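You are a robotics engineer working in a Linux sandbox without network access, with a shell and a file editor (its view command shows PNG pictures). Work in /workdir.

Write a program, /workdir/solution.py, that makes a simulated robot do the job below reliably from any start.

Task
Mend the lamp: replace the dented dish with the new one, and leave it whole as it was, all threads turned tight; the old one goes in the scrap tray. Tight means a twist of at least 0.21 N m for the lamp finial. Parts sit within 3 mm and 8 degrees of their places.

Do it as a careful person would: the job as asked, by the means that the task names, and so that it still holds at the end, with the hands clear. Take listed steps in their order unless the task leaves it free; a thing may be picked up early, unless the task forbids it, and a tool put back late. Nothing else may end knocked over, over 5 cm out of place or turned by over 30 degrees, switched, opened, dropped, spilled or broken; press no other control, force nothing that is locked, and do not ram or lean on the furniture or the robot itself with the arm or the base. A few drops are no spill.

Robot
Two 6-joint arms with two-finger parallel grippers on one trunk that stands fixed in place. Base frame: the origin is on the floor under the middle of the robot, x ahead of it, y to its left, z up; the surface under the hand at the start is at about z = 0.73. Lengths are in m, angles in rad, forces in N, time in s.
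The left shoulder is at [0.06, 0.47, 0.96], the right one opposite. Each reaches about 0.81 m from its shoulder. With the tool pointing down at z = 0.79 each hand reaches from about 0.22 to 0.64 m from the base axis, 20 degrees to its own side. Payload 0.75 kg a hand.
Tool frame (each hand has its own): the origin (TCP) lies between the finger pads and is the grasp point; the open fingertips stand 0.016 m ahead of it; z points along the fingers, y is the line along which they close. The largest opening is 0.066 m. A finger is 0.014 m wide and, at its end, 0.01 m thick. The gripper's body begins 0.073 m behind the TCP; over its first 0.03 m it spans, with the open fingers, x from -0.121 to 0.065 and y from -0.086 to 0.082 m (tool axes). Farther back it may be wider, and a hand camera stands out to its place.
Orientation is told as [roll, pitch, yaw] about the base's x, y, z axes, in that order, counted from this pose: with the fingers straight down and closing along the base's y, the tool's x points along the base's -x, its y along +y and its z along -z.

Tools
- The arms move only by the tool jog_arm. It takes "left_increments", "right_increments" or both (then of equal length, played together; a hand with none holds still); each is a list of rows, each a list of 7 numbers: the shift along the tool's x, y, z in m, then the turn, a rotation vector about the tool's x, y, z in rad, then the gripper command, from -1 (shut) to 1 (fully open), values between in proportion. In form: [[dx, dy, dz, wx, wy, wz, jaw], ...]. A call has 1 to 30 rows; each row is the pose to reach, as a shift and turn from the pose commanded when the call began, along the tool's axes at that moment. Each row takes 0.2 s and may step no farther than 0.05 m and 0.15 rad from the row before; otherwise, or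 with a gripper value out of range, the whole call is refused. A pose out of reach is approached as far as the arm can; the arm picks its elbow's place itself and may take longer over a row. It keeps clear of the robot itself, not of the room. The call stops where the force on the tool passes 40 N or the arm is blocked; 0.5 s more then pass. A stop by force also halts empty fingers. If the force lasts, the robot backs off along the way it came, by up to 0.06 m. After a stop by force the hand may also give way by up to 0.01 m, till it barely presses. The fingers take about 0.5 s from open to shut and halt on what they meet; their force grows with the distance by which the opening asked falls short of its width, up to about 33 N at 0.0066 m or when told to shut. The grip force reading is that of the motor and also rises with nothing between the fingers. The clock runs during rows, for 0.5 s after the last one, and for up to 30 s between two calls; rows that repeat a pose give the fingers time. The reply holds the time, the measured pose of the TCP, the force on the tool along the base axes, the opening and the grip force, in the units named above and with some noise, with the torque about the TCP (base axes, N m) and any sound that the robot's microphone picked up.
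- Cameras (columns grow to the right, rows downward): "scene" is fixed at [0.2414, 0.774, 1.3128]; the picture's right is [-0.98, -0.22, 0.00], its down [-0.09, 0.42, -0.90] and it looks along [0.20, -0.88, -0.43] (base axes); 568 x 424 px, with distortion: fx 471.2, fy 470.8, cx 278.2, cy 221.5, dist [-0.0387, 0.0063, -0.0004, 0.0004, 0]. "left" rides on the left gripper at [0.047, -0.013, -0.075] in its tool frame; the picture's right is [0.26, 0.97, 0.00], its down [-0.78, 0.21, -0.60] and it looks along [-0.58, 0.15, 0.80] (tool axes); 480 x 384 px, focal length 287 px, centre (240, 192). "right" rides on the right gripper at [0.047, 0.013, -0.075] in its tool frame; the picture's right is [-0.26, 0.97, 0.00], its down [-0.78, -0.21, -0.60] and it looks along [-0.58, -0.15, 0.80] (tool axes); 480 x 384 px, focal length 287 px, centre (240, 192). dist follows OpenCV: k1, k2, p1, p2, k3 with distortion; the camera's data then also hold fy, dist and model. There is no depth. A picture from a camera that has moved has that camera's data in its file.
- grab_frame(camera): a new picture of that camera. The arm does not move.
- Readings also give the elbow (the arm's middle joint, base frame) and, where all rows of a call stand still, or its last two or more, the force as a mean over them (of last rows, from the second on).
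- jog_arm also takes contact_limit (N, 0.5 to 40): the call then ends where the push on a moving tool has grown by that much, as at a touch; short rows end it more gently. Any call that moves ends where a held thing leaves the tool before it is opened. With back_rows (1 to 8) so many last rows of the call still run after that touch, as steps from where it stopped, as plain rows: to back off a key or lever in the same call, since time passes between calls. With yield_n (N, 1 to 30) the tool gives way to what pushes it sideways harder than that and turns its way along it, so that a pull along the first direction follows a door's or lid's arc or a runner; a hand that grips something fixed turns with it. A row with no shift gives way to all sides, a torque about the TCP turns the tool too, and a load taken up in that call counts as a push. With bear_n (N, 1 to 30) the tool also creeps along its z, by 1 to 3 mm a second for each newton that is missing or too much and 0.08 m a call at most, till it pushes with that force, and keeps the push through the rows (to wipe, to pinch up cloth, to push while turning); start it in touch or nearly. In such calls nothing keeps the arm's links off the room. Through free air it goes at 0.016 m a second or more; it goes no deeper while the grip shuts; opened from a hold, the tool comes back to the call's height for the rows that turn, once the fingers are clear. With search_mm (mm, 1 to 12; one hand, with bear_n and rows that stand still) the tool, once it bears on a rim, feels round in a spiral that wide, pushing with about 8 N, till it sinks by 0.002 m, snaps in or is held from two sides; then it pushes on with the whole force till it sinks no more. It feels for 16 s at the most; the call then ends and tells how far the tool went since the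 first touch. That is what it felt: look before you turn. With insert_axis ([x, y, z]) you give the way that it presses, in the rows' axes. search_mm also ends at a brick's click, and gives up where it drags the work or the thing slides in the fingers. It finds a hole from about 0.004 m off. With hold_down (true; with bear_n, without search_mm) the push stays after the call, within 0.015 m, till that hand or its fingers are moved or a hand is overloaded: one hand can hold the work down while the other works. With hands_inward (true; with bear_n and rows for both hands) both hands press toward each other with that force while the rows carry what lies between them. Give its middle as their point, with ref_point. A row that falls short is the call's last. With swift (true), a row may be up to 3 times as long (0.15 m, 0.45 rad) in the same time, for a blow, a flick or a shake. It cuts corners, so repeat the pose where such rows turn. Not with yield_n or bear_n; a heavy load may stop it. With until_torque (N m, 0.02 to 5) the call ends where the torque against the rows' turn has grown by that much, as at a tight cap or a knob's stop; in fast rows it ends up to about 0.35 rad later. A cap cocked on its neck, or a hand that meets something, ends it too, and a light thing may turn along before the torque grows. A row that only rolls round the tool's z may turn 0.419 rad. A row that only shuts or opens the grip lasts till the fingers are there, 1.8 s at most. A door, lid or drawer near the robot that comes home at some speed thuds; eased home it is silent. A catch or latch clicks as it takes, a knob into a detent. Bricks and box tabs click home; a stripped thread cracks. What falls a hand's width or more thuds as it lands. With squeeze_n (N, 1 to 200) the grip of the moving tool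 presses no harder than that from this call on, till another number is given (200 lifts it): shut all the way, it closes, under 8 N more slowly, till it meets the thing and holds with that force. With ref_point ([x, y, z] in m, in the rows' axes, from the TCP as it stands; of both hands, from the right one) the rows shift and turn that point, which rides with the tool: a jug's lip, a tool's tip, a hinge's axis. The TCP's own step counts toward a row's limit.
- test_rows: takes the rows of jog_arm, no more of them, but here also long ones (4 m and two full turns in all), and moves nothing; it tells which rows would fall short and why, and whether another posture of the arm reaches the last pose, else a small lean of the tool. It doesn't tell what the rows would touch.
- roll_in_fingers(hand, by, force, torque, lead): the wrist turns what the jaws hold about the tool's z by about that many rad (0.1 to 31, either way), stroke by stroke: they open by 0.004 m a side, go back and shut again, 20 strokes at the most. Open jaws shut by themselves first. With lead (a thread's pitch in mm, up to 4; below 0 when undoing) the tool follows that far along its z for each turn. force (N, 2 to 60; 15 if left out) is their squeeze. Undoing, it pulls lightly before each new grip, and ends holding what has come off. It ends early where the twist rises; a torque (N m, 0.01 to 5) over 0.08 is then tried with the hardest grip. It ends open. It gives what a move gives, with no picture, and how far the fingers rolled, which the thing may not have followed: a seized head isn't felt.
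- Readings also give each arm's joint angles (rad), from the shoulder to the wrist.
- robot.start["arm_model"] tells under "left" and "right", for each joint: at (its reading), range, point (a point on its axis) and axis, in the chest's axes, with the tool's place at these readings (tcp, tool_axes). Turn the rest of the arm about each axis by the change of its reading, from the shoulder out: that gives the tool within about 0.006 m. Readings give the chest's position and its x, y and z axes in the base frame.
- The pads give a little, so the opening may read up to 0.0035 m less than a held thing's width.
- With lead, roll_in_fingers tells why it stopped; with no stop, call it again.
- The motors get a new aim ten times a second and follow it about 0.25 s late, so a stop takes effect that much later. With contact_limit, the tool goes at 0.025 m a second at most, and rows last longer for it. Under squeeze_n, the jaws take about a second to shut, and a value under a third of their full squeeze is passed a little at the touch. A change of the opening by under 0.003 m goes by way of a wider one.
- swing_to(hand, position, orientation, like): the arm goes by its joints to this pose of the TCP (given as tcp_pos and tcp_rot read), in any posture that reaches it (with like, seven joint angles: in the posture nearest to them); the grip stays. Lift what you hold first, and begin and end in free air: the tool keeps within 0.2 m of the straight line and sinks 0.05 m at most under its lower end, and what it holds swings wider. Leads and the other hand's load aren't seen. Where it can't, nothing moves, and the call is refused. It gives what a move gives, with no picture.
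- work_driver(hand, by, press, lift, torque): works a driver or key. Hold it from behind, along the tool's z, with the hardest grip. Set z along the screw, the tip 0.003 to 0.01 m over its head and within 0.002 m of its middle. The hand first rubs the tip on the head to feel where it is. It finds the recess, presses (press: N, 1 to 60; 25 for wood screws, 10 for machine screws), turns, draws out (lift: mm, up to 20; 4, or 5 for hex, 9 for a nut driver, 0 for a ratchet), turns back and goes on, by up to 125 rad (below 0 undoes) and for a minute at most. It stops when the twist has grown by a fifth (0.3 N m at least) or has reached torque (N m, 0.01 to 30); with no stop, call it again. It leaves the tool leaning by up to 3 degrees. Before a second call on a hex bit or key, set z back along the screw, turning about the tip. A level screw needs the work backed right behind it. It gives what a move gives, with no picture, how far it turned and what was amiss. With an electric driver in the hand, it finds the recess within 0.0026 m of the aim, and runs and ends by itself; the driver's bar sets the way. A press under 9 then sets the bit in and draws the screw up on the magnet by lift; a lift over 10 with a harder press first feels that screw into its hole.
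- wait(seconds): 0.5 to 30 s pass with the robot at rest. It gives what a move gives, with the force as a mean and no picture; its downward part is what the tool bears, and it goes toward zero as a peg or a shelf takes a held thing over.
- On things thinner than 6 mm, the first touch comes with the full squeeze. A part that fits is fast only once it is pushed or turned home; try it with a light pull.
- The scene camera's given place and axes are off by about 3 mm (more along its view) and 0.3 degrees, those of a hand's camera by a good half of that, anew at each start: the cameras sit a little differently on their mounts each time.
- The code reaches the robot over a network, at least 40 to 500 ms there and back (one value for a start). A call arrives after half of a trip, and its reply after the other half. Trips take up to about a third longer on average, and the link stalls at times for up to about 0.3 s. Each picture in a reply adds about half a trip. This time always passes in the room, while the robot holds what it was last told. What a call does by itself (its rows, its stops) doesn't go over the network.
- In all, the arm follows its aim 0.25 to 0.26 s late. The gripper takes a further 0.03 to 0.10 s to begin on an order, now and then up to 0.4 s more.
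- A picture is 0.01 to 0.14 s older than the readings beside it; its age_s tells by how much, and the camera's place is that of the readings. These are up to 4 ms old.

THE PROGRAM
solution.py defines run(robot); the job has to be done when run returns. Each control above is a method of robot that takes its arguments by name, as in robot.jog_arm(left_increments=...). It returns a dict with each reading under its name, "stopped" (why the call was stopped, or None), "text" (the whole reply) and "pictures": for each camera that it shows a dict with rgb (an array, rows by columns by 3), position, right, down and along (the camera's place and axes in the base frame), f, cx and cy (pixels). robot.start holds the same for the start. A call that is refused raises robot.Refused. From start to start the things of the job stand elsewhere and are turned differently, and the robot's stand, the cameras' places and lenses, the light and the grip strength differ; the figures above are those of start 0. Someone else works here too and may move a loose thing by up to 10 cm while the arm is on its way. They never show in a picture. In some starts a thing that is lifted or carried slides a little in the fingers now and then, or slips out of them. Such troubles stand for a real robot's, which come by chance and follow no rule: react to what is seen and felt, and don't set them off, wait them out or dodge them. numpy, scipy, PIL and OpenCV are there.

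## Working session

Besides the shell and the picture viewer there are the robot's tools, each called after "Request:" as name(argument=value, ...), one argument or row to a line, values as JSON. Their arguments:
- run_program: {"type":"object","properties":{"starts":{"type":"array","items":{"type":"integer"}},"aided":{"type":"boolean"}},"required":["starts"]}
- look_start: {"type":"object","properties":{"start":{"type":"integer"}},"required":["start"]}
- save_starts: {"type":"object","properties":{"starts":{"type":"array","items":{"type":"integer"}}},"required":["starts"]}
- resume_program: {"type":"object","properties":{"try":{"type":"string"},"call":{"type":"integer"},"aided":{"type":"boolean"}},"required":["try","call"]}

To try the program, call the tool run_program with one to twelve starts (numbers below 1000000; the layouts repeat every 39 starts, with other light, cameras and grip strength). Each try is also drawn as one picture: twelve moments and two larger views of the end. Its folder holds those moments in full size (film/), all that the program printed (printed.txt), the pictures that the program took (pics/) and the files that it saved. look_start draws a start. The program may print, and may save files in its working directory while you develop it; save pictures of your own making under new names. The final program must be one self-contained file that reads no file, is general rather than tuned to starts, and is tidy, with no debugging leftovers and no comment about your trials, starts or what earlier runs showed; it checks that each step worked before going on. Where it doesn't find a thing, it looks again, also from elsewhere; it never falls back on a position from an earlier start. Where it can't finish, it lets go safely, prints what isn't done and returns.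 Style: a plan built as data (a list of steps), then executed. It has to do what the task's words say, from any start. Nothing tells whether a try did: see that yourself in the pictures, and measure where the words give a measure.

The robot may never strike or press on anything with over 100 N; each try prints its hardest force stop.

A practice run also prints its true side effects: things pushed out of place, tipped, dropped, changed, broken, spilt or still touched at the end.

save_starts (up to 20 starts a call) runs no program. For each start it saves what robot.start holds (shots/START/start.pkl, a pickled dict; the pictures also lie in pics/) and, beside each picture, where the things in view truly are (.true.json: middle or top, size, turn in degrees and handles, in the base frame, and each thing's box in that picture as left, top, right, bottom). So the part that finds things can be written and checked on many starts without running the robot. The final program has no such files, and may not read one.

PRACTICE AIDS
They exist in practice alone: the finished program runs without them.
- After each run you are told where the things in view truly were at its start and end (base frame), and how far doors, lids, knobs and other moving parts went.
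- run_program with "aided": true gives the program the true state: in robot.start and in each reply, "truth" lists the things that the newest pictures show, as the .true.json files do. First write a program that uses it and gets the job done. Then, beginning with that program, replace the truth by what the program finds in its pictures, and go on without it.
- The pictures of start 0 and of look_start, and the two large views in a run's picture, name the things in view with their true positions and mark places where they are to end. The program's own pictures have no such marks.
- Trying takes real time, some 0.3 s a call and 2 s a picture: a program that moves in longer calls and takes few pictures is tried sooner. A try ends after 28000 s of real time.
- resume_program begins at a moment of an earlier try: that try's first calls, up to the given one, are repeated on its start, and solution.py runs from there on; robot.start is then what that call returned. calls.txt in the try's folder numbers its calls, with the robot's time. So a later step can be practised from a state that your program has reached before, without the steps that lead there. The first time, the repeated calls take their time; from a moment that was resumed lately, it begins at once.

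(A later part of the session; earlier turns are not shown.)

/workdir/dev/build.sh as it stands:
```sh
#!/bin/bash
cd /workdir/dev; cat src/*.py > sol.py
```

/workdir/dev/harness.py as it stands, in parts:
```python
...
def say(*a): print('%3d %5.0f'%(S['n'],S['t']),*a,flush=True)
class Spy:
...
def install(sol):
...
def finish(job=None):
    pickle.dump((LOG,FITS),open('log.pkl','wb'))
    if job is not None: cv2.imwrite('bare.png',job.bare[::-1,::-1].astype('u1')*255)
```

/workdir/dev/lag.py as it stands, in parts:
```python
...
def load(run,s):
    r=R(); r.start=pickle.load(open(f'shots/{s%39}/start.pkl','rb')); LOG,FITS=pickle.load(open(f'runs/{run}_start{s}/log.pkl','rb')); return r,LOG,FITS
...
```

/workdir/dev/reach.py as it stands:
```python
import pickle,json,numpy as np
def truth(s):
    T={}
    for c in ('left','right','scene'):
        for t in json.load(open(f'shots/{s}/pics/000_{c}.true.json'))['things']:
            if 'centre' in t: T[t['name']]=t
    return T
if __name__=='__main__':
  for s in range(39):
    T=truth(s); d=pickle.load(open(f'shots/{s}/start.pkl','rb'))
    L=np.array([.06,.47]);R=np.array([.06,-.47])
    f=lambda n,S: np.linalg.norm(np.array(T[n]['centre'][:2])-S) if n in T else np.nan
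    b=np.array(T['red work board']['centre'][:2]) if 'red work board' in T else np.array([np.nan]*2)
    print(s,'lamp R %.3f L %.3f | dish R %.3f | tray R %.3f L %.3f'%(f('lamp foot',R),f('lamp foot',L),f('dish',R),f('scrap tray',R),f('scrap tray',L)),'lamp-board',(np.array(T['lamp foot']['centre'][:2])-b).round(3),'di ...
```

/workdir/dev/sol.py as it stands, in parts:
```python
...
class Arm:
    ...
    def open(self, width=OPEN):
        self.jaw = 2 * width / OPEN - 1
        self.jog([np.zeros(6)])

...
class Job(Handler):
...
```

```bash
cd /workdir; cat dev/src/g_steps.py; cat dev/mock.py
```

```text
# ---------------------------------------------------------------- the steps of the job

SNUG, TIGHT = 0.12, 0.29    # twist as read, N m; TIGHT is the 0.21 asked plus the wrist's friction and a margin


class Job(Handler):
    def __init__(self, robot):
        super().__init__(robot)
        self.spouts = 0.0       # which way the dented dish pointed

    def turner(self):
        return self.call(self.nearest(self.at['lamp'].p))

    def holder(self):
        return next((arm for arm in self.arms if arm.load), None)

    def finial_grip(self, arm):
        """The least lean with which the hand can turn the finial, and the headings at a stroke's two ends."""
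        base, out = self.at['lamp'] + (ROD_TIP + 0.006) * UP, arm.heading_to(self.at['lamp'].p)
        for lean, swing in [(0.0, 2.75)] + [(lean, 0.8) for lean in np.arange(0.12, 0.8, 0.04)]:
            if all(arm.reaches(grip_pose('finial', base, out + side * swing, lean), 0.01) for side in (-1, 0, 1)):
                return lean, out - swing, out + swing
        raise Trouble('the finial is out of reach')

    def swing(self, arm, by, lean, **options):
        """Turns the hand about the lamp's axis, anticlockwise from above. Returns why it stopped."""
        if not lean:
            return arm.roll(-by, **options)
        start, axis = arm.tool, self.at['lamp'].p
        angles = np.linspace(0, by, int(abs(by) / 0.08) + 2)[1:]
        return arm.follow([arm.solve(start.turned(rot(angle * UP), axis))[0] for angle in angles], **options)

    def heading(self, arm, middle):
        return middle + wrap(bearing(arm.tool.R[:, 1]) - TURN / 4 - middle)

    def round_finial(self, arm):
        """Brings the open fingers round the finial. Returns the lean and the ends of a stroke."""
        way = []

        def choose():
            way[:] = self.finial_grip(arm)
            return np.mean(way[1:]), way[0]

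        self.reach_for(arm, 'finial', choose)
        return way

    def regrip(self, arm, heading, way, squeeze):
        """Swings the open fingers to this heading and grips the finial there."""
        lean, middle = way[0], np.mean(way[1:])
        self.swing(arm, heading - self.heading(arm, middle), lean)
        self.centre(arm, 'finial', heading, lean)
        self.grasp(arm, 'finial', squeeze)

    def unscrew(self):
        """Unscrews the finial, stroke by stroke, and lifts it off."""
        if 'finial' not in self.stack:
            return
        arm = self.turner()
        lean, first, last = way = self.round_finial(arm)
        if not self.undone:
            self.regrip(arm, first, way, FIRM)
            arm.press_down(8, 0.01)
            self.swing(arm, 1.2, lean, **arm.pressing(8))
            self.undone = 1.2
            arm.open()
        strokes = max(1, int(np.ceil((THREAD + 1.5 - self.undone) / (last - first))))
        by = np.clip((THREAD + 1.5 - self.undone) / strokes, 0.8 * (last - first), last - first)
        for stroke in range(strokes):
            if stroke:
                arm.open()
            self.regrip(arm, first, way, CARRY)
            self.swing(arm, by, lean)
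            self.undone += by
        self.lift(arm, 'finial')

    def set_aside(self, part):
        """Takes the top part off the lamp and stands it on the board."""
        arm = self.turner()
        if part in self.stack:
            self.take(arm, part)
        if arm.load:
            self.park(arm, arm)

    def scrap(self, part):
        """Takes the top part off the lamp and lays it in the tray."""
        if part in self.stack:
            self.spouts = self.at['lamp'].yaw
        arm = self.holder() or self.carrier(part, ('tray', self.at['tray']), self.arms)

        def viewpoint():
            end = 'tray', self.at['tray']
            lean = self.best_way(part, [self.home(part), end], [arm])[1]
            heading = cheapest(HEADINGS, self.grip_costs(arm, part, end, lean), 'reach the tray')
            return self.stand_off(arm, part, 'tray', grip_pose(part, end[1], heading, lean))

        if not arm.load:
            self.visit(arm, 'tray', viewpoint)
            tray_turn = arm.true_turn
            self.take(arm, part, [('tray', self.at['tray'])])
            arm.true_turn = tray_turn
        place = self.at['tray'].p + 0.004 * UP
        yaw = cheapest(HEADINGS, self.put_costs(arm, place, HEADINGS, 'tray'), 'reach the tray')
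        self.travel(arm, self.holding(arm, place + 0.08 * UP, yaw))
        self.check_hold(arm)
        self.set_down(arm, place, yaw)

    def fetch_dish(self, arm, part):
        """Takes the dish so that its spouts can point as the old ones did. The dish will hide the lamp,
        so the hand first looks at the rod from where it will hold the dish."""
        way = []

        def viewpoint():
            costs = [2 * lean + self.grip_costs(arm, part, ('lamp', self.seat(part)), lean, self.spouts + HEADINGS)
                     + np.tile(self.grip_costs(arm, part, self.home(part), lean, self.at[part].yaw + HEADINGS)
                               .reshape(5, -1).min(0), 5) for lean in LEANS]
            way[:] = cheapest([(self.spouts + turn, lean) for lean in LEANS for turn in HEADINGS], np.ravel(costs),
                              f'bring the {part} to the lamp')
            return arm.within_reach(grip_pose(part, self.at['lamp'] + (ROD_TIP + 0.04) * UP, *way))

        self.visit(arm, 'lamp', viewpoint)
        arm.move(grip_pose(part, self.at['lamp'] + (ROD_TIP + 0.004) * UP, *way))
        self.look(arm, 'lamp', near=True)
        lamp_turn = arm.true_turn
        self.take(arm, part, leans=way[1:], turn=way[0] - self.spouts)
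        arm.true_turn = lamp_turn

    def fit_on(self, part):
        """Takes a part from the board and slides it down the rod."""
        dish, end = 'dish' in part, ('lamp', self.seat(part))
        arm = self.holder() or self.carrier(part, end, self.arms)
        if not arm.load:
            self.fetch_dish(arm, part) if dish else self.take(arm, part, [end])
        yaw = self.onto_rod(arm, self.spouts + SPOUTS * np.arange(5) if dish else HEADINGS)
        above = self.seat(part).p[2] + 0.006 - arm.tool(arm.load_pose.p)[2]
        arm.move(arm.tool + min(above, 0) * UP, pace=0.3)
        arm.press_down(3, 0.016)
        self.stack.append(part)
        if dish:
            self.at['lamp'] = upright(self.at['lamp'].p, yaw)
        self.let_go(arm, 'lamp')
        if not self.is_seated(arm, part):
            raise Trouble(f'the {part} does not sit in its place')

    def screw_on(self):
        """Sets the finial on the rod and turns it down until it is snug."""
        arm = self.turner()
        lean, first, last = way = self.finial_grip(arm)
        if 'finial' in self.stack:
            lean, first, last = way = self.round_finial(arm)
            self.regrip(arm, last, way, CARRY)
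        else:
            if not arm.load:
                self.take(self.carrier('finial', ('lamp', self.seat('finial')), [arm], [lean]), 'finial', leans=[lean])
            turn = (arm.tool @ arm.load_pose).yaw - self.heading(arm, 0)
            self.onto_rod(arm, np.array([last + turn]))
            self.stack.append('finial')
            arm.load, self.undone = None, THREAD
        while self.undone > -2 * TURN:
            before = self.heading(arm, np.mean(way[1:]))
            stopped = self.swing(arm, first - before, lean, until_torque=SNUG, **arm.pressing(3))
            self.undone += self.heading(arm, np.mean(way[1:])) - before
            snug = self.undone < 1.5 * TURN and (stopped or arm.twist() > SNUG)
            arm.open()
            if snug:
                self.undone = 0.0
                arm.move(self.stand_off(arm, 'finial', 'lamp', arm.tool))
                return
            self.regrip(arm, last, way, CARRY)
        raise Trouble('the finial turns without coming to its seat')

    def tighten(self):
        """Turns the finial on in small steps until the twist is enough, pressing so that the foot stays."""
        arm = self.turner()
        lean, first, last = way = self.round_finial(arm)
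        for _ in range(4):
            self.regrip(arm, np.mean(way[1:]) + 0.7, way, FIRM)
            arm.press_down(10, 0.01)
            for _ in range(14):
                self.swing(arm, -0.1, lean, **arm.pressing(10))
                if arm.twist() > TIGHT - 0.04 and arm.twist(4) > TIGHT:
                    arm.open()
                    arm.move(self.stand_off(arm, 'finial', 'lamp', arm.tool))
                    return
            arm.open()
        raise Trouble('the finial does not get tight')

    def withdraw(self):
        for arm in self.arms:
            self.go_to(arm, REST)


PLAN = [
    (Job.survey,),
    (Job.unscrew,),
    (Job.set_aside, 'finial'),
    (Job.set_aside, 'collar'),
    (Job.set_aside, 'short stem'),
    (Job.scrap, 'dented dish'),
    (Job.fit_on, 'new dish'),
    (Job.fit_on, 'short stem'),
    (Job.fit_on, 'collar'),
    (Job.screw_on,),
    (Job.tighten,),
    (Job.withdraw,),
]
import sys,pickle,time,traceback; sys.path.insert(0,'/workdir/dev')
import numpy as np,sol
from sol import *
from reach import truth
np.set_printoptions(precision=2,suppress=True,linewidth=200)
class Fake:
    class Refused(Exception): pass
    def __init__(s,n):
        s.start=pickle.load(open(f'shots/{n}/start.pkl','rb'));s.r={k:v for k,v in s.start.items() if k.startswith(('left_','right_'))};s.r['stopped']=None;s.t=0;s.n=0;s.pics=0;s.mingap=1
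    def jog_arm(s,**kw):
        side='left' if 'left_increments' in kw else 'right';rows=np.array(kw[side+'_increments']);assert 1<=len(rows)<=30
        prev=Pose()
        for w in rows:
            P=Pose(w[:3],rot(w[3:6]));d=prev.inv@P;prev=P
            assert norm(d.p)<=.05 and norm(rotvec(d.R))<=(.419 if not w[:5].any() else .15),(d.p,rotvec(d.R))
        T=Pose(s.r[side+'_tcp_pos'],euler('xyz',s.r[side+'_tcp_rot'])@FINGERS_DOWN)@P
        arm=getattr(s.job,side);job=s.job
        if 'bear_n' in kw and arm.load:
            b=T(arm.load_pose.p);floor=job.seat(arm.load).p[2] if norm((b-job.at['lamp'].p)[:2])<.01 else .745
            if arm.load=='finial' and floor>.8: floor=.947
            T=T+(-min(b[2]-floor,.0032*len(rows)+.008)*UP)
        s.r=dict(s.r);s.r[side+'_tcp_pos']=T.p;s.r[side+'_tcp_rot']=Rotation.from_matrix(T.R@FINGERS_DOWN).as_euler('xyz')
        if rows[-1,6]>-1: s.r[side+'_width']=(rows[-1,6]+1)/2*OPEN
        s.r[side+'_wrist_torque']=-T.z*(.4 if job.undone<=0 else 0)
        s.t+=.2*len(rows)+1;s.n+=1;return s.r
    def wait(s,seconds): return s.r
Arm.aim_for=lambda s,q:q
def picture(s,**k): s.robot.pics+=1
Arm.picture=picture
def look(s,arm,name,picture=None,near=False):
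    if picture is None: arm.picture()
    return True
Bench.look=look
def grasp(s,arm,part,sq): arm.shut(sq);arm.robot.r[arm.side+'_width']=PARTS[part].width
Handler.grasp=grasp
Handler.check_hold=lambda s,arm:arm.picture() or 1
Handler.is_seated=lambda s,a,p:True
Bench.top_view=lambda s,p,h:(np.ones(GRID.shape[:2]),)*2
def survey(s):
    T=s.T
    s.at={'lamp':upright([*T['lamp foot']['centre'][:2],.745],np.radians(T['lamp foot']['yaw']-18)),'tray':upright([*T['scrap tray']['centre'][:2],.745]),'new dish':upright([*T['dish']['centre'][:2],.745],np.radians(T['dish']['yaw']-18))}
    s.bare=(np.abs(GRID[...,:2]-T['red work board']['centre'][:2])<[.175,.36]).all(-1)
    for n,p in s.at.items(): s.bare&=norm((GRID-p.p)[...,:2])>PATCH[n][0]*1.3
    for a in s.arms: a.move(a.tool+max(1.1-a.tool.p[2],.005)*UP)
    for a in sorted(s.arms,key=lambda a:abs(a.tool.p[1])):
        if abs(a.tool.p[1])<.17: s.go_to(a,OVERVIEWS[0])
    for v in OVERVIEWS[:2]:
        for a in s.arms: s.go_to(a,v)
lift=Handler.lift
def lift2(s,arm,part):
    s.notes.append('%s:%s%.2f'%(part[:3],arm.side[0],np.arccos(min(1,-arm.tool.z[2]))));lift(s,arm,part)
Handler.lift=lift2
if __name__=='__main__':
  for n in map(int,sys.argv[1:]):
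    r=Fake(n);job=r.job=Job(r);job.T=truth(n);job.notes=[];t=time.time()
    try:
        survey(job)
        for step,*a in PLAN[1:]: step(job,*a)
        print(n,'ok t=%d calls=%d pics=%d cpu=%d'%(r.t,r.n,r.pics,time.time()-t),*job.notes,flush=True)
    except Trouble as e: print(n,'FAIL',step.__name__,a,e,*job.notes,flush=True)
    except KeyError as e: print(n,'no truth',e)
```

```bash
cd /workdir; bash dev/build.sh; cp solution.py dev/old_solution.py; cat > solution.py <<'EOF'
import sys,traceback; sys.path.insert(0,'/workdir/dev')
import harness as H, sol
def run(robot):
    H.install(sol); robot=H.Spy(robot); job=sol.Job(robot)
    try:
        for step,*a in sol.PLAN:
            H.say('=====',step.__name__,*a); step(job,*a)
    except Exception: traceback.print_exc(file=sys.stdout)
    H.finish(job)
EOF
cat dev/reach.py | head -30; cat dev/lay.py | head -30
```

```text
import pickle,json,numpy as np
def truth(s):
    T={}
    for c in ('left','right','scene'):
        for t in json.load(open(f'shots/{s}/pics/000_{c}.true.json'))['things']:
            if 'centre' in t: T[t['name']]=t
    return T
if __name__=='__main__':
  for s in range(39):
    T=truth(s); d=pickle.load(open(f'shots/{s}/start.pkl','rb'))
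    L=np.array([.06,.47]);R=np.array([.06,-.47])
    f=lambda n,S: np.linalg.norm(np.array(T[n]['centre'][:2])-S) if n in T else np.nan
    b=np.array(T['red work board']['centre'][:2]) if 'red work board' in T else np.array([np.nan]*2)
    print(s,'lamp R %.3f L %.3f | dish R %.3f | tray R %.3f L %.3f'%(f('lamp foot',R),f('lamp foot',L),f('dish',R),f('scrap tray',R),f('scrap tray',L)),'lamp-board',(np.array(T['lamp foot']['centre'][:2])-b).round(3),'dish-board',(np.array(T['dish']['centre'][:2])-b).round(3), d['left_tcp_pos'],d['right_tcp_pos'], T.get('leaflet',''))
import sys; sys.path.insert(0,'dev')
from kin import *; from reach import truth
import pickle,cv2
np.set_printoptions(precision=4,suppress=True,linewidth=200)
ims=[]
for s in range(39):
    d=pickle.load(open(f'shots/{s}/start.pkl','rb'))
    if s%6==0:
      for h in('left','right'):
        c=d['pictures'][h];R=rpy2R(d[h+'_tcp_rot']);p=np.array(d[h+'_tcp_pos'])
        print(s,h[0],R.T@(c['position']-p),R.T@c['along'],c['f'],c['cx'],c['rgb'].shape,'dist' in c,d['chest position'],np.array(d['arm_model'][h]['point'][1]))
    T=truth(s);im=np.full((200,300,3),255,np.uint8)
    px=lambda x,y:(int(150-y*250),int(210-x*250+0))
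    for y,col in((.47,(255,0,0)),(-.47,(0,150,0))): cv2.circle(im,px(.06,y),int(.585*250),col,1)
    for n,t in T.items():
        x,y=t['centre'][:2]
        if n in('red work board','scrap tray','leaflet'):
            a=np.radians(t['yaw']);Rz=np.array([[np.cos(a),-np.sin(a)],[np.sin(a),np.cos(a)]])
            B=(np.array([[-1,-1],[1,-1],[1,1],[-1,1]])*np.array(t['size'][:2])/2)@Rz.T+[x,y]
            cv2.polylines(im,[np.array([px(*b) for b in B])],True,(0,0,200) if 'red' in n else (0,0,0),1)
        elif n=='lamp foot': cv2.circle(im,px(x,y),14,(0,180,255),-1)
        elif n=='dish': cv2.circle(im,px(x,y),13,(150,150,150),-1)
    cv2.putText(im,str(s),(3,14),0,.5,(0,0,0),1);im[-1]=0;im[:,-1]=0;ims.append(im)
    if 'leaflet' in T and s<9: print(T['leaflet'],T['red work board'])
    if s==0: print(T['scrap tray'],T['dented dish'],T['dish'])
while len(ims)%6: ims.append(ims[0]*0)
cv2.imwrite('dev/s.png',np.vstack([np.hstack(ims[i:i+6]) for i in range(0,len(ims),6)]))
```

Request:
run_program(
  starts=[0],
  aided=true,
)

```text
start 0: the program ran to its end; ended at 265 s after 126 calls; force stops 0; side effects: none; picture: runs/017_start0/film.png
truly, at the start (base frame, m): lamp foot middle [0.403, -0.126, 0.847], turned -45.0 degrees; long stem middle [0.403, -0.126, 0.818], turned -45.0 degrees; dish middle [0.57, -0.162, 0.765], turned -94.0 degrees; short stem middle [0.403, -0.126, 0.905], turned -45.0 degrees; lotus collar middle [0.403, -0.126, 0.932], turned -45.0 degrees; lamp finial middle [0.403, -0.126, 0.967], turned -45.0 degrees; dented dish middle [0.403, -0.126, 0.867], turned -45.0 degrees; scrap tray top [0.512, 0.16, 0.749], turned -90.0 degrees; red work board middle [0.499, -0.115, 0.737], turned -90.0 degrees; scrap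 tray middle [0.512, 0.16, 0.757], turned -90.0 degrees
truly, at the end (base frame, m): lamp foot middle [0.413, -0.123, 0.847], turned -27.0 degrees; long stem middle [0.413, -0.122, 0.818], turned -27.0 degrees; dish middle [0.57, -0.162, 0.765], turned -94.0 degrees; short stem middle [0.394, -0.416, 0.763], turned -58.0 degrees; lotus collar middle [0.556, -0.389, 0.754], turned -83.0 degrees; lamp finial middle [0.456, -0.321, 0.771], turned -141.0 degrees; dented dish middle [0.413, -0.122, 0.867], turned -27.0 degrees; scrap tray top [0.512, 0.16, 0.749], turned -90.0 degrees; scrap tray middle [0.512, 0.16, 0.757], turned -90.0 degrees; red work board middle [0.499, -0.115, 0.737], turned -90.0 degrees; leaflet middle [0.814, -0.133, 0.863], turned -90.0 degrees
p [ 416.1 -122.5  744.4] err [ 3.1  0.5 -1.1] E [2.7 2.1 0. ]
 98   204   fit collar 0.72 228 d [-0.1 -0.2 -0.3] [ 0.2  0.3 -0. ] 0.3s
100   210   fit collar 0.76 229 d [-0.1  0.   0.2] [-0.   0.1 -0. ] 0.2s
105   218   fit collar 0.88 169 d [-1.1 -0.5 -0.6] [ 0.   0.8 -0. ] 0.2s
105   218  seen r collar [ 555.7 -388.2  745.4] err [-0.3  0.8  0.4] E [2.7 1.3 0. ]
105   218 ===== set_aside short stem
107   224   fit foot+foot+longs+dented+short 0.64 313 d [ 3.   0.2 -0.1] [-0.1 -0.6 -0.2] 0.3s
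107   224  seen r lamp [ 416.7 -122.   744.3] err [ 3.7  1.  -1.2] E [2.8 1.9 0. ]
109   227   fit foot+foot+longs+dented+short 0.53 447 d [-1.1 -0.3  1.4] [ 0.2 -0.   1.2] 0.5s
109   227  seen r lamp [ 415.6 -122.9  745.6] err [2.6 0.1 0.1] E [2.5 1.9 0. ]
116   238   fit short 0.54 314 d [ 0.2 -0.6 -0.5] [-0.5 -1.  -0. ] 0.1s
118   244   fit short 0.56 318 d [-0.2 -0.  -0. ] [-0.   0.4  0. ] 0.2s
123   252   fit short 0.73 175 d [ 0.5 -1.6 -4.6] [-0.3  0.  -0. ] 0.2s
123   252  seen r short stem [ 391.3 -416.1  746.8] err [-2.7 -0.1  1.8] E [2.9 1.8 0. ]
123   252 ===== scrap dented dish
126   264   fit tray 0.85 169 d [-3.3 -1.2 -8.2] [ 2.1 -0.5 -1.8] 0.3s
126   264  seen l tray [507.3 152.7 739.1] err [-4.7 -7.3 -5.9] E [-3.7  1.9 -0. ]
Traceback (most recent call last):
  File "solution.py", line 7, in run
    H.say('=====',step.__name__,*a); step(job,*a)
                                     ~~~~^^^^^^^^
  File "/workdir/dev/sol.py", line 1178, in scrap
    self.take(arm, part, [('tray', self.at['tray'])])
    ~~~~~~~~~^^^^^^^^^^^^^^^^^^^^^^^^^^^^^^^^^^^^^^^^
  File "/workdir/dev/sol.py", line 952, in take
    self.reach_for(arm, part, choose)
    ~~~~~~~~~~~~~~^^^^^^^^^^^^^^^^^^^
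  File "/workdir/dev/sol.py", line 925, in reach_for
    self.visit(arm, thing, viewpoint)
    ~~~~~~~~~~^^^^^^^^^^^^^^^^^^^^^^^
  File "/workdir/dev/sol.py", line 904, in visit
    self.travel(arm, viewpoint())
                     ~~~~~~~~~^^
  File "/workdir/dev/sol.py", line 922, in viewpoint
    way[:] = choose()
             ~~~~~~^^
  File "/workdir/dev/sol.py", line 948, in choose
    lean = self.best_way(part, [self.home(part), *ends], [arm], leans)[1]
           ~~~~~~~~~~~~~^^^^^^^^^^^^^^^^^^^^^^^^^^^^^^^^^^^^^^^^^^^^^^
  File "/workdir/dev/sol.py", line 887, in best_way
    return cheapest(ways, costs, f'carry the {part}')
  File "/workdir/dev/sol.py", line 858, in cheapest
    raise Trouble(f'there is no way to {what}')
sol.Trouble: there is no way to carry the dented dish
```

```bash
cd /workdir; head -c 9000 runs/017_start0/printed.txt
```

```text
  0     0 ===== survey
  4     5   fit finger 0.81 224 d [ 0.5 -0.8 -0.8] [ 0.  -0.  -0.1] 0.5s
  4     5   fit foot+foot+longs+dented+short+collar+finial 0.94 29 d [-2.  -6.8  2.2] [-0.4  0.  35.5] 0.7s
  4     5   fit tray 0.64 105 d [ 2.1 14.5  5.7] [ 1.1 -1.8  0.6] 0.2s
  4     5   fit tray 0.46 83 d [-17.9  -0.6 -16.8] [-0.   2.6 -0.4] 0.2s
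  4     5  seen l tray [524.1 146.  742.4] err [ 12.1 -14.   -2.6] E [-1.1  1.8  0. ]
  6    11   fit finger 0.75 223 d [ 1.1 -1.3 -0.7] [ 0.  -0.   0.2] 0.5s
  6    11   fit foot+foot+longs+dented+short+collar+finial 0.59 316 d [0.3 4.9 1.4] [-2.2 -2.1 10.8] 0.7s
  6    11  seen r lamp [ 407.9 -120.5  741.6] err [ 4.9  5.5 -3.9] E [2.  2.3 0. ]
  6    11   fit tray 0.45 92 d [-38.   16.6 -14.6] [1.4 4.9 1.8] 0.2s
  6    11   fit tray 0.41 64 d [-21.9  -1.   -1.6] [-0.2  1.7  1.5] 0.2s
  6    11   fit dented 0.77 85 d [-7.1  1.3  1.9] [ 0.3 -0.2 33.1] 0.2s
  6    11  seen r new dish [ 572.5 -156.4  746.5] err [2.5 5.6 1.5] E [ 1.6  2.4 -0. ]
  8    18   fit finger 0.82 224 d [-0.1  0.   0. ] [-0.   0.  -0.1] 0.2s
  8    18   fit foot+foot+longs+dented+short+collar+finial 0.58 34 d [ 6.2 -5.9  6.9] [-0.9 -0.3  0.3] 0.7s
  8    18   fit tray 0.69 119 d [1.6 8.9 2.6] [0.5 0.5 0.8] 0.2s
  8    18   fit tray 0.54 34 d [  9.  -12.3  13.9] [-1.8 -0.1 62.3] 0.2s
  8    18   fit tray 0.47 35 d [-27.4 -76.7  33.3] [-5.2  4.7 66.9] 0.2s
  8    18  seen l tray [520.  150.6 749.1] err [ 8.  -9.4  4.1] E [-1.6  1.3 -0. ]
  8    18   fit dented 0.56 50 d [4.8 2.2 8. ] [-0.6 -1.3 33.5] 0.2s
 10    25   fit finger 0.77 222 d [-0.1 -0.   0.2] [0.  0.  0.1] 0.3s
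 10    25   fit foot+foot+longs+dented+short+collar+finial 0.57 252 d [-47.2 -10.1  -3.9] [-1.1  0.7  8.3] 0.7s
 10    25  seen r lamp [ 406.5 -122.2  743.5] err [ 3.5  3.8 -2. ] E [2.7 1.9 0. ]
 10    25   fit tray 0.67 55 d [-5.7 10.1  4.6] [1.  0.3 1.7] 0.2s
 10    25  seen r tray [511.7 158.  744.9] err [-0.3 -2.  -0.1] E [1.7 1.6 0. ]
 10    25   fit dented 0.84 93 d [-0.6  2.1  5.8] [-0.8 -0.4 32.4] 0.2s
 10    25  seen r new dish [ 569.9 -158.3  748.5] err [-0.1  3.7  3.5] E [2.3 2.2 0. ]
 10    25 ===== unscrew
 13    36   fit foot+foot+longs+dented+short+collar+finial 0.65 387 d [-0.4 -4.4  0.5] [-0.3  0.   0.9] 0.4s
 13    36  seen r lamp [ 406.2 -124.9  744. ] err [ 3.2  1.1 -1.5] E [2.6 2.2 0. ]
 15    40   fit foot+foot+longs+dented+short+collar+finial 0.66 621 d [ 0.4 -0.4  0.4] [ 0.1 -0.2  0.6] 0.4s
 15    40  seen r lamp [ 405.7 -125.6  744.4] err [ 2.7  0.4 -1.1] E [2.5 2.4 0. ]
 19    46   fit foot+foot+longs+dented+short+collar+finial 0.64 600 d [-0.7  0.5 -0.8] [-0.1  0.2  0.3] 0.5s
 19    46  seen r lamp [ 405.9 -124.9  743.6] err [ 2.9  1.1 -1.9] E [2.6 2.2 0. ]
 27    57   fit foot+foot+longs+dented+short+collar+finial 0.64 640 d [ 1.8 -0.7  0.6] [-0.1  0.   1.6] 0.5s
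 27    57  seen r lamp [ 407.7 -125.4  744.2] err [ 3.7  0.6 -1.3] E [2.7 2.2 0. ]
 37    76   fit foot+foot+longs+dented+short+collar+finial 0.66 604 d [ 4.8  1.  -0.2] [0.1 0.  5.1] 0.5s
 37    76  seen r lamp [ 412.5 -124.6  744.1] err [ 3.5  1.4 -1.4] E [2.6 2.2 0. ]
 44    90   fit foot+foot+longs+dented+short+collar+finial 0.61 606 d [ 6.9  4.  -0.1] [ 0.3 -0.5  8. ] 0.4s
 44    90  seen r lamp [ 417.8 -121.9  743.9] err [ 3.8  1.1 -1.6] E [2.3 2.6 0. ]
 51   106   fit foot+foot+longs+dented+short+collar+finial 0.61 622 d [-0.3 -0.3  0.3] [-0.1  0.1  0.4] 0.4s
 51   106  seen r lamp [ 418.  -121.8  744.2] err [ 4.   1.2 -1.3] E [2.4 2.5 0. ]
 57   119   fit foot+foot+longs+dented+short+collar+finial 0.61 595 d [-1.5  0.4  0.2] [ 0.  -0.   1.8] 0.4s
 57   119  seen r lamp [ 416.4 -121.5  744.4] err [ 3.4  1.5 -1.1] E [2.4 2.5 0. ]
 65   136   fit foot+foot+longs+dented+short+collar+finial 0.63 596 d [-0.4  0.1 -0.5] [0.  0.  0.4] 0.5s
 65   136  seen r lamp [ 416.  -121.6  743.9] err [ 3.   1.4 -1.6] E [2.3 2.5 0. ]
 71   150   fit foot+foot+longs+dented+short+collar+finial 0.62 623 d [-0.3 -0.7  0.2] [-0.1  0.1  0.2] 0.4s
 71   150  seen r lamp [ 416.1 -121.7  744.1] err [ 3.1  1.3 -1.4] E [2.5 2.4 0. ]
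 78   162   fit finial 0.60 305 d [0.4 0.2 0.1] [ 0.   1.1 -0. ] 0.4s
 78   162 ===== set_aside finial
 81   175   fit finial 0.63 303 d [-0.  -0.1 -0.1] [-0.3  0.2 -0. ] 0.4s
 86   184   fit finial 0.69 184 d [-0.7 -0.9 -0.7] [-0.   0.4 -0. ] 0.2s
 86   184  seen r finial [ 455.4 -321.   745.6] err [-0.6  0.   0.6] E [2.5 1.9 0. ]
 86   184 ===== set_aside collar
 88   190   fit foot+foot+longs+dented+short+collar 0.69 305 d [ 1.8 -1.1 -0. ] [-0.3 -0.3  0.1] 0.4s
 88   190  seen r lamp [ 416.5 -121.6  744. ] err [ 3.5  1.4 -1.5] E [2.8 2.2 0. ]
 90   193   fit foot+foot+longs+dented+short+collar 0.62 425 d [-0.8 -0.8  0.4] [0.  0.1 0.1] 0.4s
 90   193  seen r lamp [ 416.1 -122.5  744.4] err [ 3.1  0.5 -1.1] E [2.7 2.1 0. ]
 98   204   fit collar 0.72 228 d [-0.1 -0.2 -0.3] [ 0.2  0.3 -0. ] 0.3s
100   210   fit collar 0.76 229 d [-0.1  0.   0.2] [-0.   0.1 -0. ] 0.2s
105   218   fit collar 0.88 169 d [-1.1 -0.5 -0.6] [ 0.   0.8 -0. ] 0.2s
105   218  seen r collar [ 555.7 -388.2  745.4] err [-0.3  0.8  0.4] E [2.7 1.3 0. ]
105   218 ===== set_aside short stem
107   224   fit foot+foot+longs+dented+short 0.64 313 d [ 3.   0.2 -0.1] [-0.1 -0.6 -0.2] 0.3s
107   224  seen r lamp [ 416.7 -122.   744.3] err [ 3.7  1.  -1.2] E [2.8 1.9 0. ]
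109   227   fit foot+foot+longs+dented+short 0.53 447 d [-1.1 -0.3  1.4] [ 0.2 -0.   1.2] 0.5s
109   227  seen r lamp [ 415.6 -122.9  745.6] err [2.6 0.1 0.1] E [2.5 1.9 0. ]
116   238   fit short 0.54 314 d [ 0.2 -0.6 -0.5] [-0.5 -1.  -0. ] 0.1s
118   244   fit short 0.56 318 d [-0.2 -0.  -0. ] [-0.   0.4  0. ] 0.2s
123   252   fit short 0.73 175 d [ 0.5 -1.6 -4.6] [-0.3  0.  -0. ] 0.2s
123   252  seen r short stem [ 391.3 -416.1  746.8] err [-2.7 -0.1  1.8] E [2.9 1.8 0. ]
123   252 ===== scrap dented dish
126   264   fit tray 0.85 169 d [-3.3 -1.2 -8.2] [ 2.1 -0.5 -1.8] 0.3s
126   264  seen l tray [507.3 152.7 739.1] err [-4.7 -7.3 -5.9] E [-3.7  1.9 -0. ]
Traceback (most recent call last):
  File "solution.py", line 7, in run
    H.say('=====',step.__name__,*a); step(job,*a)
                                     ~~~~^^^^^^^^
  File "/workdir/dev/sol.py", line 1178, in scrap
    self.take(arm, part, [('tray', self.at['tray'])])
    ~~~~~~~~~^^^^^^^^^^^^^^^^^^^^^^^^^^^^^^^^^^^^^^^^
  File "/workdir/dev/sol.py", line 952, in take
    self.reach_for(arm, part, choose)
    ~~~~~~~~~~~~~~^^^^^^^^^^^^^^^^^^^
  File "/workdir/dev/sol.py", line 925, in reach_for
    self.visit(arm, thing, viewpoint)
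    ~~~~~~~~~~^^^^^^^^^^^^^^^^^^^^^^^
  File "/workdir/dev/sol.py", line 904, in visit
    self.travel(arm, viewpoint())
                     ~~~~~~~~~^^
  File "/workdir/dev/sol.py", line 922, in viewpoint
    way[:] = choose()
             ~~~~~~^^
  File "/workdir/dev/sol.py", line 948, in choose
    lean = self.best_way(part, [self.home(part), *ends], [arm], leans)[1]
           ~~~~~~~~~~~~~^^^^^^^^^^^^^^^^^^^^^^^^^^^^^^^^^^^^^^^^^^^^^^
  File "/workdir/dev/sol.py", line 887, in best_way
    return cheapest(ways, costs, f'carry the {part}')
  File "/workdir/dev/sol.py", line 858, in cheapest
    raise Trouble(f'there is no way to {what}')
sol.Trouble: there is no way to carry the dented dish
```

View /workdir/runs/017_start0/film.png

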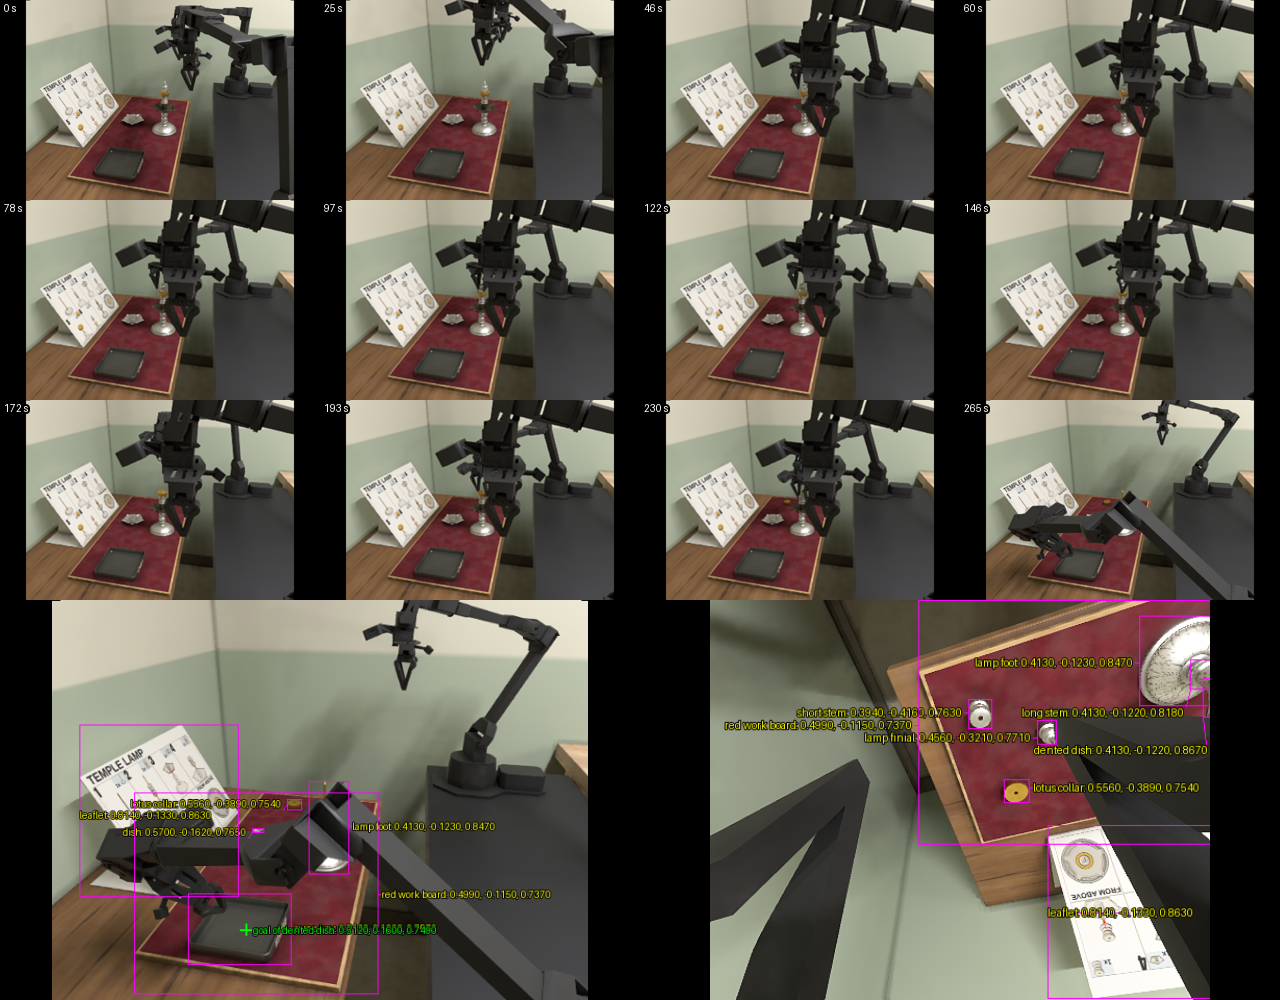

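```bash
cd /workdir; cat > dev/log.py <<'EOF'
import sys,pickle; sys.path.insert(0,'/workdir/dev')
import numpy as np
np.set_printoptions(precision=1,suppress=True,linewidth=220)
LOG,FITS=pickle.load(open(sys.argv[1]+'/log.pkl','rb'))
a,b=int(sys.argv[2]),int(sys.argv[3])
for n,k,kw,r in LOG:
    if not a<=n<=b: continue
    if k=='grab_frame': print(n,'pic');continue
    side='left' if 'left_increments' in kw else 'right' if 'right_increments' in kw else side
    rows=kw.get(side+'_increments')
    o={x:(np.round(y,2).tolist() if x=='insert_axis' else y) for x,y in kw.items() if 'incr' not in x and x!='insert_axis'}
    last=np.array(rows[-1]) if rows else np.zeros(7)
    print(n,'%.0f'%r['time_s'],side[0],len(rows or []),'d',last[:3]*1000,'w%.2f,%.2f,%.2f'%tuple(last[3:6]),'| p',np.array(r[side+'_tcp_pos'])*1000,'rot',np.degrees(r[side+'_tcp_rot']),'F',np.array(r[side+'_wrist_force']),'Tz %.2f'%r[side+'_wrist_torque'][2],'w %.1f'%(1000*r[side+'_width']),o or '',(r['stopped'] or '')[:50])
EOF
python dev/log.py runs/017_start0 13 80
```

```text
13 pic
14 40 r 6 d [ 4.5  2.6 89. ] w0.00,0.03,0.00 | p [ 405.9 -123.5  962.7] rot [-3.2  0.  45.1] F [0.9 1.1 3.5] Tz 0.02 w 66.0  
15 pic
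16 42 r 1 d [ 1.8 -3.4 -9.5] w0.01,-0.02,0.00 | p [ 406.4 -126.6  957.7] rot [-3.8  0.4 45.1] F [8.9 8.9 0.6] Tz -0.04 w 66.0  
17 43 r 1 d [-1.1  2.4 -6. ] w-0.01,-0.01,0.00 | p [ 405.  -126.1  959.6] rot [-3.4  0.3 44.9] F [ 1.8  1.4 -5.8] Tz 0.02 w 66.0  
18 46 r 8 d [0. 0. 0.] w0.00,0.00,2.75 | p [ 404.5 -125.5  961.8] rot [   2.8   -1.3 -112.3] F [ 0.4  0.6 -2.9] Tz 0.03 w 66.0  
19 pic
20 48 r 1 d [ 1.4  0.  14. ] w-0.00,-0.03,-0.00 | p [ 406.5 -126.4  959.9] rot [   3.3   -1.6 -112.7] F [-5.8 -5.8 -1.5] Tz 0.00 w 66.0  
21 49 r 1 d [ 1.7 -2.7  0.2] w0.01,0.00,-0.01 | p [ 406.  -124.7  959.5] rot [   3.    -1.5 -112.5] F [-7.  -7.5 -1.7] Tz 0.00 w 66.0  
22 51 r 1 d [0. 0. 0.] w0.00,0.00,0.00 | p [ 406.4 -124.4  959.5] rot [   3.1   -1.6 -112.4] F [-6.3 -7.3  0.4] Tz 0.01 w 28.1 {'squeeze_n': 60} 
23 52 r 3 d [0. 0. 0.] w0.00,0.00,0.00 | p [ 407.1 -123.8  959.7] rot [   3.2   -1.2 -112.4] F [-0.1 -0.3 15.7] Tz 0.04 w 28.1 {'bear_n': 8} 
24 54 r 4 d [0. 0. 0.] w0.00,0.00,-1.20 | p [ 407.1 -124.6  959.6] rot [  0.2  -3.3 -44.5] F [-0.8 -1.7 12.2] Tz -0.04 w 28.1 {'bear_n': 8} 
25 55 r 1 d [0. 0. 0.] w0.00,0.00,0.00 | p [ 406.5 -122.7  956.2] rot [  0.3  -3.3 -43.7] F [2.  0.4 3.4] Tz -0.03 w 65.9  
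26 57 r 4 d [0. 0. 0.] w0.00,0.00,1.20 | p [ 405.7 -122.7  954.2] rot [   2.9   -1.2 -112.1] F [3.  2.9 2.7] Tz 0.01 w 65.9  
27 pic
28 60 r 1 d [-3.2  6.4 -6. ] w-0.01,-0.01,0.01 | p [ 407.5 -127.3  955.7] rot [   3.4   -2.1 -112.4] F [-5.7 -5.4 -3.4] Tz 0.01 w 65.9  
29 61 r 1 d [ 2.2 -1.7 -4.8] w0.01,0.01,-0.00 | p [ 407.6 -124.8  962.5] rot [   2.7   -1.6 -112.4] F [-7.1 -7.7 -2.5] Tz 0.01 w 65.9  
30 62 r 1 d [-1.5 -0.1 -6.7] w-0.02,0.02,0.00 | p [ 408.8 -125.4  959.5] rot [   3.2   -1.4 -112.9] F [9.4 9.4 1.3] Tz -0.03 w 65.9  
31 63 r 1 d [ 1.  -1.9 -4.3] w0.01,0.00,-0.01 | p [ 406.2 -125.8  961.2] rot [   3.1   -1.9 -112.7] F [ 0.3  0.3 -4.1] Tz 0.01 w 65.9  
32 64 r 1 d [ 2.   2.9 12.9] w0.01,-0.01,-0.00 | p [ 408.8 -124.3  961.6] rot [   3.1   -1.1 -112. ] F [-2.7 -2.8  0.3] Tz -0.02 w 65.9  
33 66 r 1 d [0. 0. 0.] w0.00,0.00,0.00 | p [ 408.5 -123.7  961.5] rot [   3.    -1.3 -112. ] F [-0.4 -0.5  3.9] Tz 0.02 w 28.6 {'squeeze_n': 20} 
34 70 r 15 d [0. 0. 0.] w0.00,0.00,-5.43 | p [ 413.7 -125.4  961.9] rot [   2.8    2.  -162. ] F [-0.5 -2.5 -0.9] Tz -0.02 w 28.6  
35 72 r 1 d [0. 0. 0.] w0.00,0.00,0.00 | p [ 412.2 -124.1  961.8] rot [   2.8    1.9 -161.2] F [-0.8 -1.   0. ] Tz -0.02 w 66.0  
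36 76 r 15 d [0. 0. 0.] w0.00,0.00,5.43 | p [ 410.7 -124.2  961.6] rot [   3.    -1.2 -112.1] F [-6.9 -6.6 -1.6] Tz 0.02 w 66.0  
37 pic
38 78 r 1 d [-1.7  2.7  0.5] w-0.00,-0.02,0.01 | p [ 410.6 -125.5  961.6] rot [   3.    -1.9 -112.5] F [-7.8 -7.4 -2.2] Tz 0.00 w 66.0  
39 79 r 1 d [3.7 0.5 0.5] w0.00,0.02,-0.00 | p [ 411.6 -124.5  960.6] rot [   2.9   -1.8 -112.5] F [-7.2 -6.8 -2. ] Tz -0.02 w 66.0  
40 81 r 1 d [0. 0. 0.] w0.00,0.00,0.00 | p [ 413.3 -122.9  960.8] rot [   3.2   -1.2 -112.4] F [-5.1 -5.8  0.4] Tz 0.03 w 28.4 {'squeeze_n': 20} 
41 85 r 15 d [0. 0. 0.] w0.00,0.00,-5.43 | p [ 418.1 -124.3  962. ] rot [   2.7    2.1 -162.1] F [4.8 4.5 2.8] Tz -0.02 w 28.4  
42 87 r 1 d [0. 0. 0.] w0.00,0.00,0.00 | p [ 416.1 -123.6  961.8] rot [   2.6    1.8 -161.6] F [-0.3 -0.1  0.2] Tz 0.00 w 66.1  
43 90 r 15 d [0. 0. 0.] w0.00,0.00,5.43 | p [ 414.6 -122.8  960.8] rot [   3.1   -1.1 -112. ] F [-2.2 -1.3  0.6] Tz -0.01 w 66.1  
44 pic
45 93 r 1 d [-0.1  3.5 -0.9] w-0.01,-0.01,0.01 | p [ 415.6 -124.1  961.5] rot [   3.4   -1.4 -112.5] F [-7.1 -7.7 -2.2] Tz 0.00 w 66.1  
46 94 r 1 d [ 3.4 -0.3 -0.3] w0.01,0.01,-0.01 | p [ 417.  -121.4  961.7] rot [   3.    -1.5 -112.4] F [-6.8 -6.3 -2.1] Tz 0.00 w 66.1  
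47 96 r 1 d [0. 0. 0.] w0.00,0.00,0.00 | p [ 417.8 -121.8  961.6] rot [   3.    -1.4 -112.5] F [-4.  -4.4  0. ] Tz 0.03 w 28.3 {'squeeze_n': 20} 
48 100 r 15 d [0. 0. 0.] w0.00,0.00,-5.43 | p [ 418.3 -122.2  962.3] rot [   3.     1.2 -161.8] F [-0.6  0.4  3.4] Tz -0.03 w 28.3  
49 102 r 1 d [0. 0. 0.] w0.00,0.00,0.00 | p [ 418.6 -122.   962.3] rot [   3.     1.3 -161.4] F [-2.8 -2.5 -0.1] Tz -0.02 w 66.0  
50 106 r 15 d [0. 0. 0.] w0.00,0.00,5.43 | p [ 419.  -120.7  961.3] rot [   2.8   -1.2 -112.1] F [2.6 3.8 2.4] Tz -0.03 w 66.0  
51 pic
52 108 r 1 d [ -2.4  -0.8 -10.9] w-0.02,0.02,0.00 | p [ 418.  -122.6  962.3] rot [   3.6   -1.5 -112.3] F [ 9.9 10.1  0.7] Tz 0.01 w 66.0  
53 110 r 1 d [0. 0. 0.] w0.00,0.00,0.00 | p [ 417.  -123.2  962.4] rot [   3.8   -1.4 -112.4] F [9.7 7.9 2.6] Tz 0.00 w 28.2 {'squeeze_n': 20} 
54 114 r 15 d [0. 0. 0.] w0.00,0.00,-5.43 | p [ 415.2 -122.4  963.5] rot [   3.4    1.8 -161.7] F [-0.5 -1.2  0.4] Tz -0.05 w 27.8  
55 116 r 1 d [0. 0. 0.] w0.00,0.00,0.00 | p [ 415.5 -122.7  963.8] rot [   3.5    1.8 -161.4] F [ 1.1  2.1 -2.9] Tz -0.03 w 66.0  
56 119 r 15 d [0. 0. 0.] w0.00,0.00,5.43 | p [ 416.2 -121.5  966.2] rot [   3.8   -1.1 -112. ] F [ 4.3  4.4 -0.2] Tz -0.04 w 66.0  
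57 pic
58 122 r 1 d [ 0.9  0.1 11.4] w0.03,-0.02,0.01 | p [ 416.6 -122.3  961.4] rot [   2.9   -1.5 -113. ] F [-6.9 -7.  -2.4] Tz 0.04 w 66.0  
59 123 r 1 d [  1.7   0.3 -15.2] w-0.03,0.03,-0.02 | p [ 417.6 -121.2  962.6] rot [   3.5   -1.5 -112.4] F [ 5.8  4.9 -0.8] Tz -0.02 w 66.0  
60 124 r 1 d [-3.3 -1.7  2. ] w0.02,-0.00,0.01 | p [ 415.8 -121.4  964.3] rot [   3.2   -1.2 -112.3] F [8.5 9.7 1.5] Tz 0.03 w 66.0  
61 126 r 1 d [0. 0. 0.] w0.00,0.00,0.00 | p [ 415.7 -122.1  964.3] rot [   3.    -0.8 -112.3] F [1.5 1.8 0.3] Tz 0.01 w 28.0 {'squeeze_n': 20} 
62 130 r 15 d [0. 0. 0.] w0.00,0.00,-5.43 | p [ 415.2 -122.9  965.2] rot [   2.6    1.6 -162.1] F [ 1.3  2.3 -0.2] Tz -0.03 w 28.0  
63 132 r 1 d [0. 0. 0.] w0.00,0.00,0.00 | p [ 415.4 -122.9  967.1] rot [   2.6    1.5 -161.5] F [-2.1 -2.7 -4. ] Tz -0.01 w 66.0  
64 136 r 15 d [0. 0. 0.] w0.00,0.00,5.43 | p [ 415.6 -122.8  966.3] rot [   2.9   -0.8 -112. ] F [ 0.5  0.4 -1.8] Tz 0.04 w 66.0  
65 pic
66 138 r 1 d [ 2.5 -0.6 10.8] w-0.00,-0.03,0.00 | p [ 415.3 -121.4  964.1] rot [   3.5   -1.5 -112.7] F [-7.1 -8.6 -2.1] Tz -0.02 w 66.0  
67 141 r 1 d [0. 0. 0.] w0.00,0.00,0.00 | p [ 416.  -121.2  963.5] rot [   3.5   -1.8 -112.7] F [-5.1 -6.   0.2] Tz 0.01 w 28.0 {'squeeze_n': 20} 
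68 144 r 15 d [0. 0. 0.] w0.00,0.00,-5.43 | p [ 416.8 -121.8  963.8] rot [   3.5    1.5 -162.3] F [ 0.2 -0.3  3. ] Tz -0.04 w 28.0  
69 146 r 1 d [0. 0. 0.] w0.00,0.00,0.00 | p [ 416.3 -121.2  963.7] rot [   3.5    1.5 -162. ] F [-1.3 -1.5  1.1] Tz -0.01 w 66.0  
70 150 r 15 d [0. 0. 0.] w0.00,0.00,5.42 | p [ 416.8 -120.3  962.9] rot [   3.5   -1.6 -111.8] F [2.2 2.5 2.1] Tz 0.00 w 66.0  
71 pic
72 152 r 1 d [ -4.7  -0.1 -11.4] w0.01,0.02,0.02 | p [ 415.  -121.1  964.7] rot [   3.    -1.5 -112.5] F [ 9.7 10.1  0. ] Tz 0.05 w 66.0  
73 153 r 1 d [ 0.7  3.3 -0.7] w-0.01,0.01,-0.01 | p [ 416.9 -122.8  965.6] rot [   3.2   -1.3 -112.6] F [8.1 9.  1.2] Tz 0.02 w 66.0  
74 154 r 1 d [ 3.1 -4.7  9.1] w0.02,-0.02,-0.01 | p [ 415.8 -122.1  965.9] rot [   2.8   -1.3 -112.4] F [-6.6 -6.4 -3.1] Tz 0.02 w 66.0  
75 157 r 1 d [0. 0. 0.] w0.00,0.00,0.00 | p [ 416.1 -121.9  966.1] rot [   2.9   -1.2 -112.5] F [-4.  -4.7 -1.1] Tz 0.05 w 28.2 {'squeeze_n': 20} 
76 161 r 15 d [0. 0. 0.] w0.00,0.00,-5.43 | p [ 416.7 -121.9  966.3] rot [   2.8    1.2 -162.1] F [1.4 1.6 4.7] Tz -0.01 w 28.1  
77 162 r 3 d [ -0.2   1.9 -33.4] w0.01,0.02,0.00 | p [ 414.9 -122.6  985. ] rot [   2.9    1.  -161.5] F [ 2.5  2.1 -4.8] Tz 0.03 w 28.1  
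78 pic
79 172 r 30 d [-14.9 180.2 -44.3] w-0.01,0.02,2.66 | p [ 456.7 -293.6 1042.5] rot [-2.8  0.3 46.7] F [8.5 5.3 1.7] Tz 0.01 w 28.1  
80 175 r 11 d [ 23.   -7.7 207.9] w0.01,0.03,0.37 | p [ 456.8 -322.2  846. ] rot [-3.6 -0.6 24.9] F [ 1.5 -0.1  2.4] Tz -0.03 w 28.1  
```

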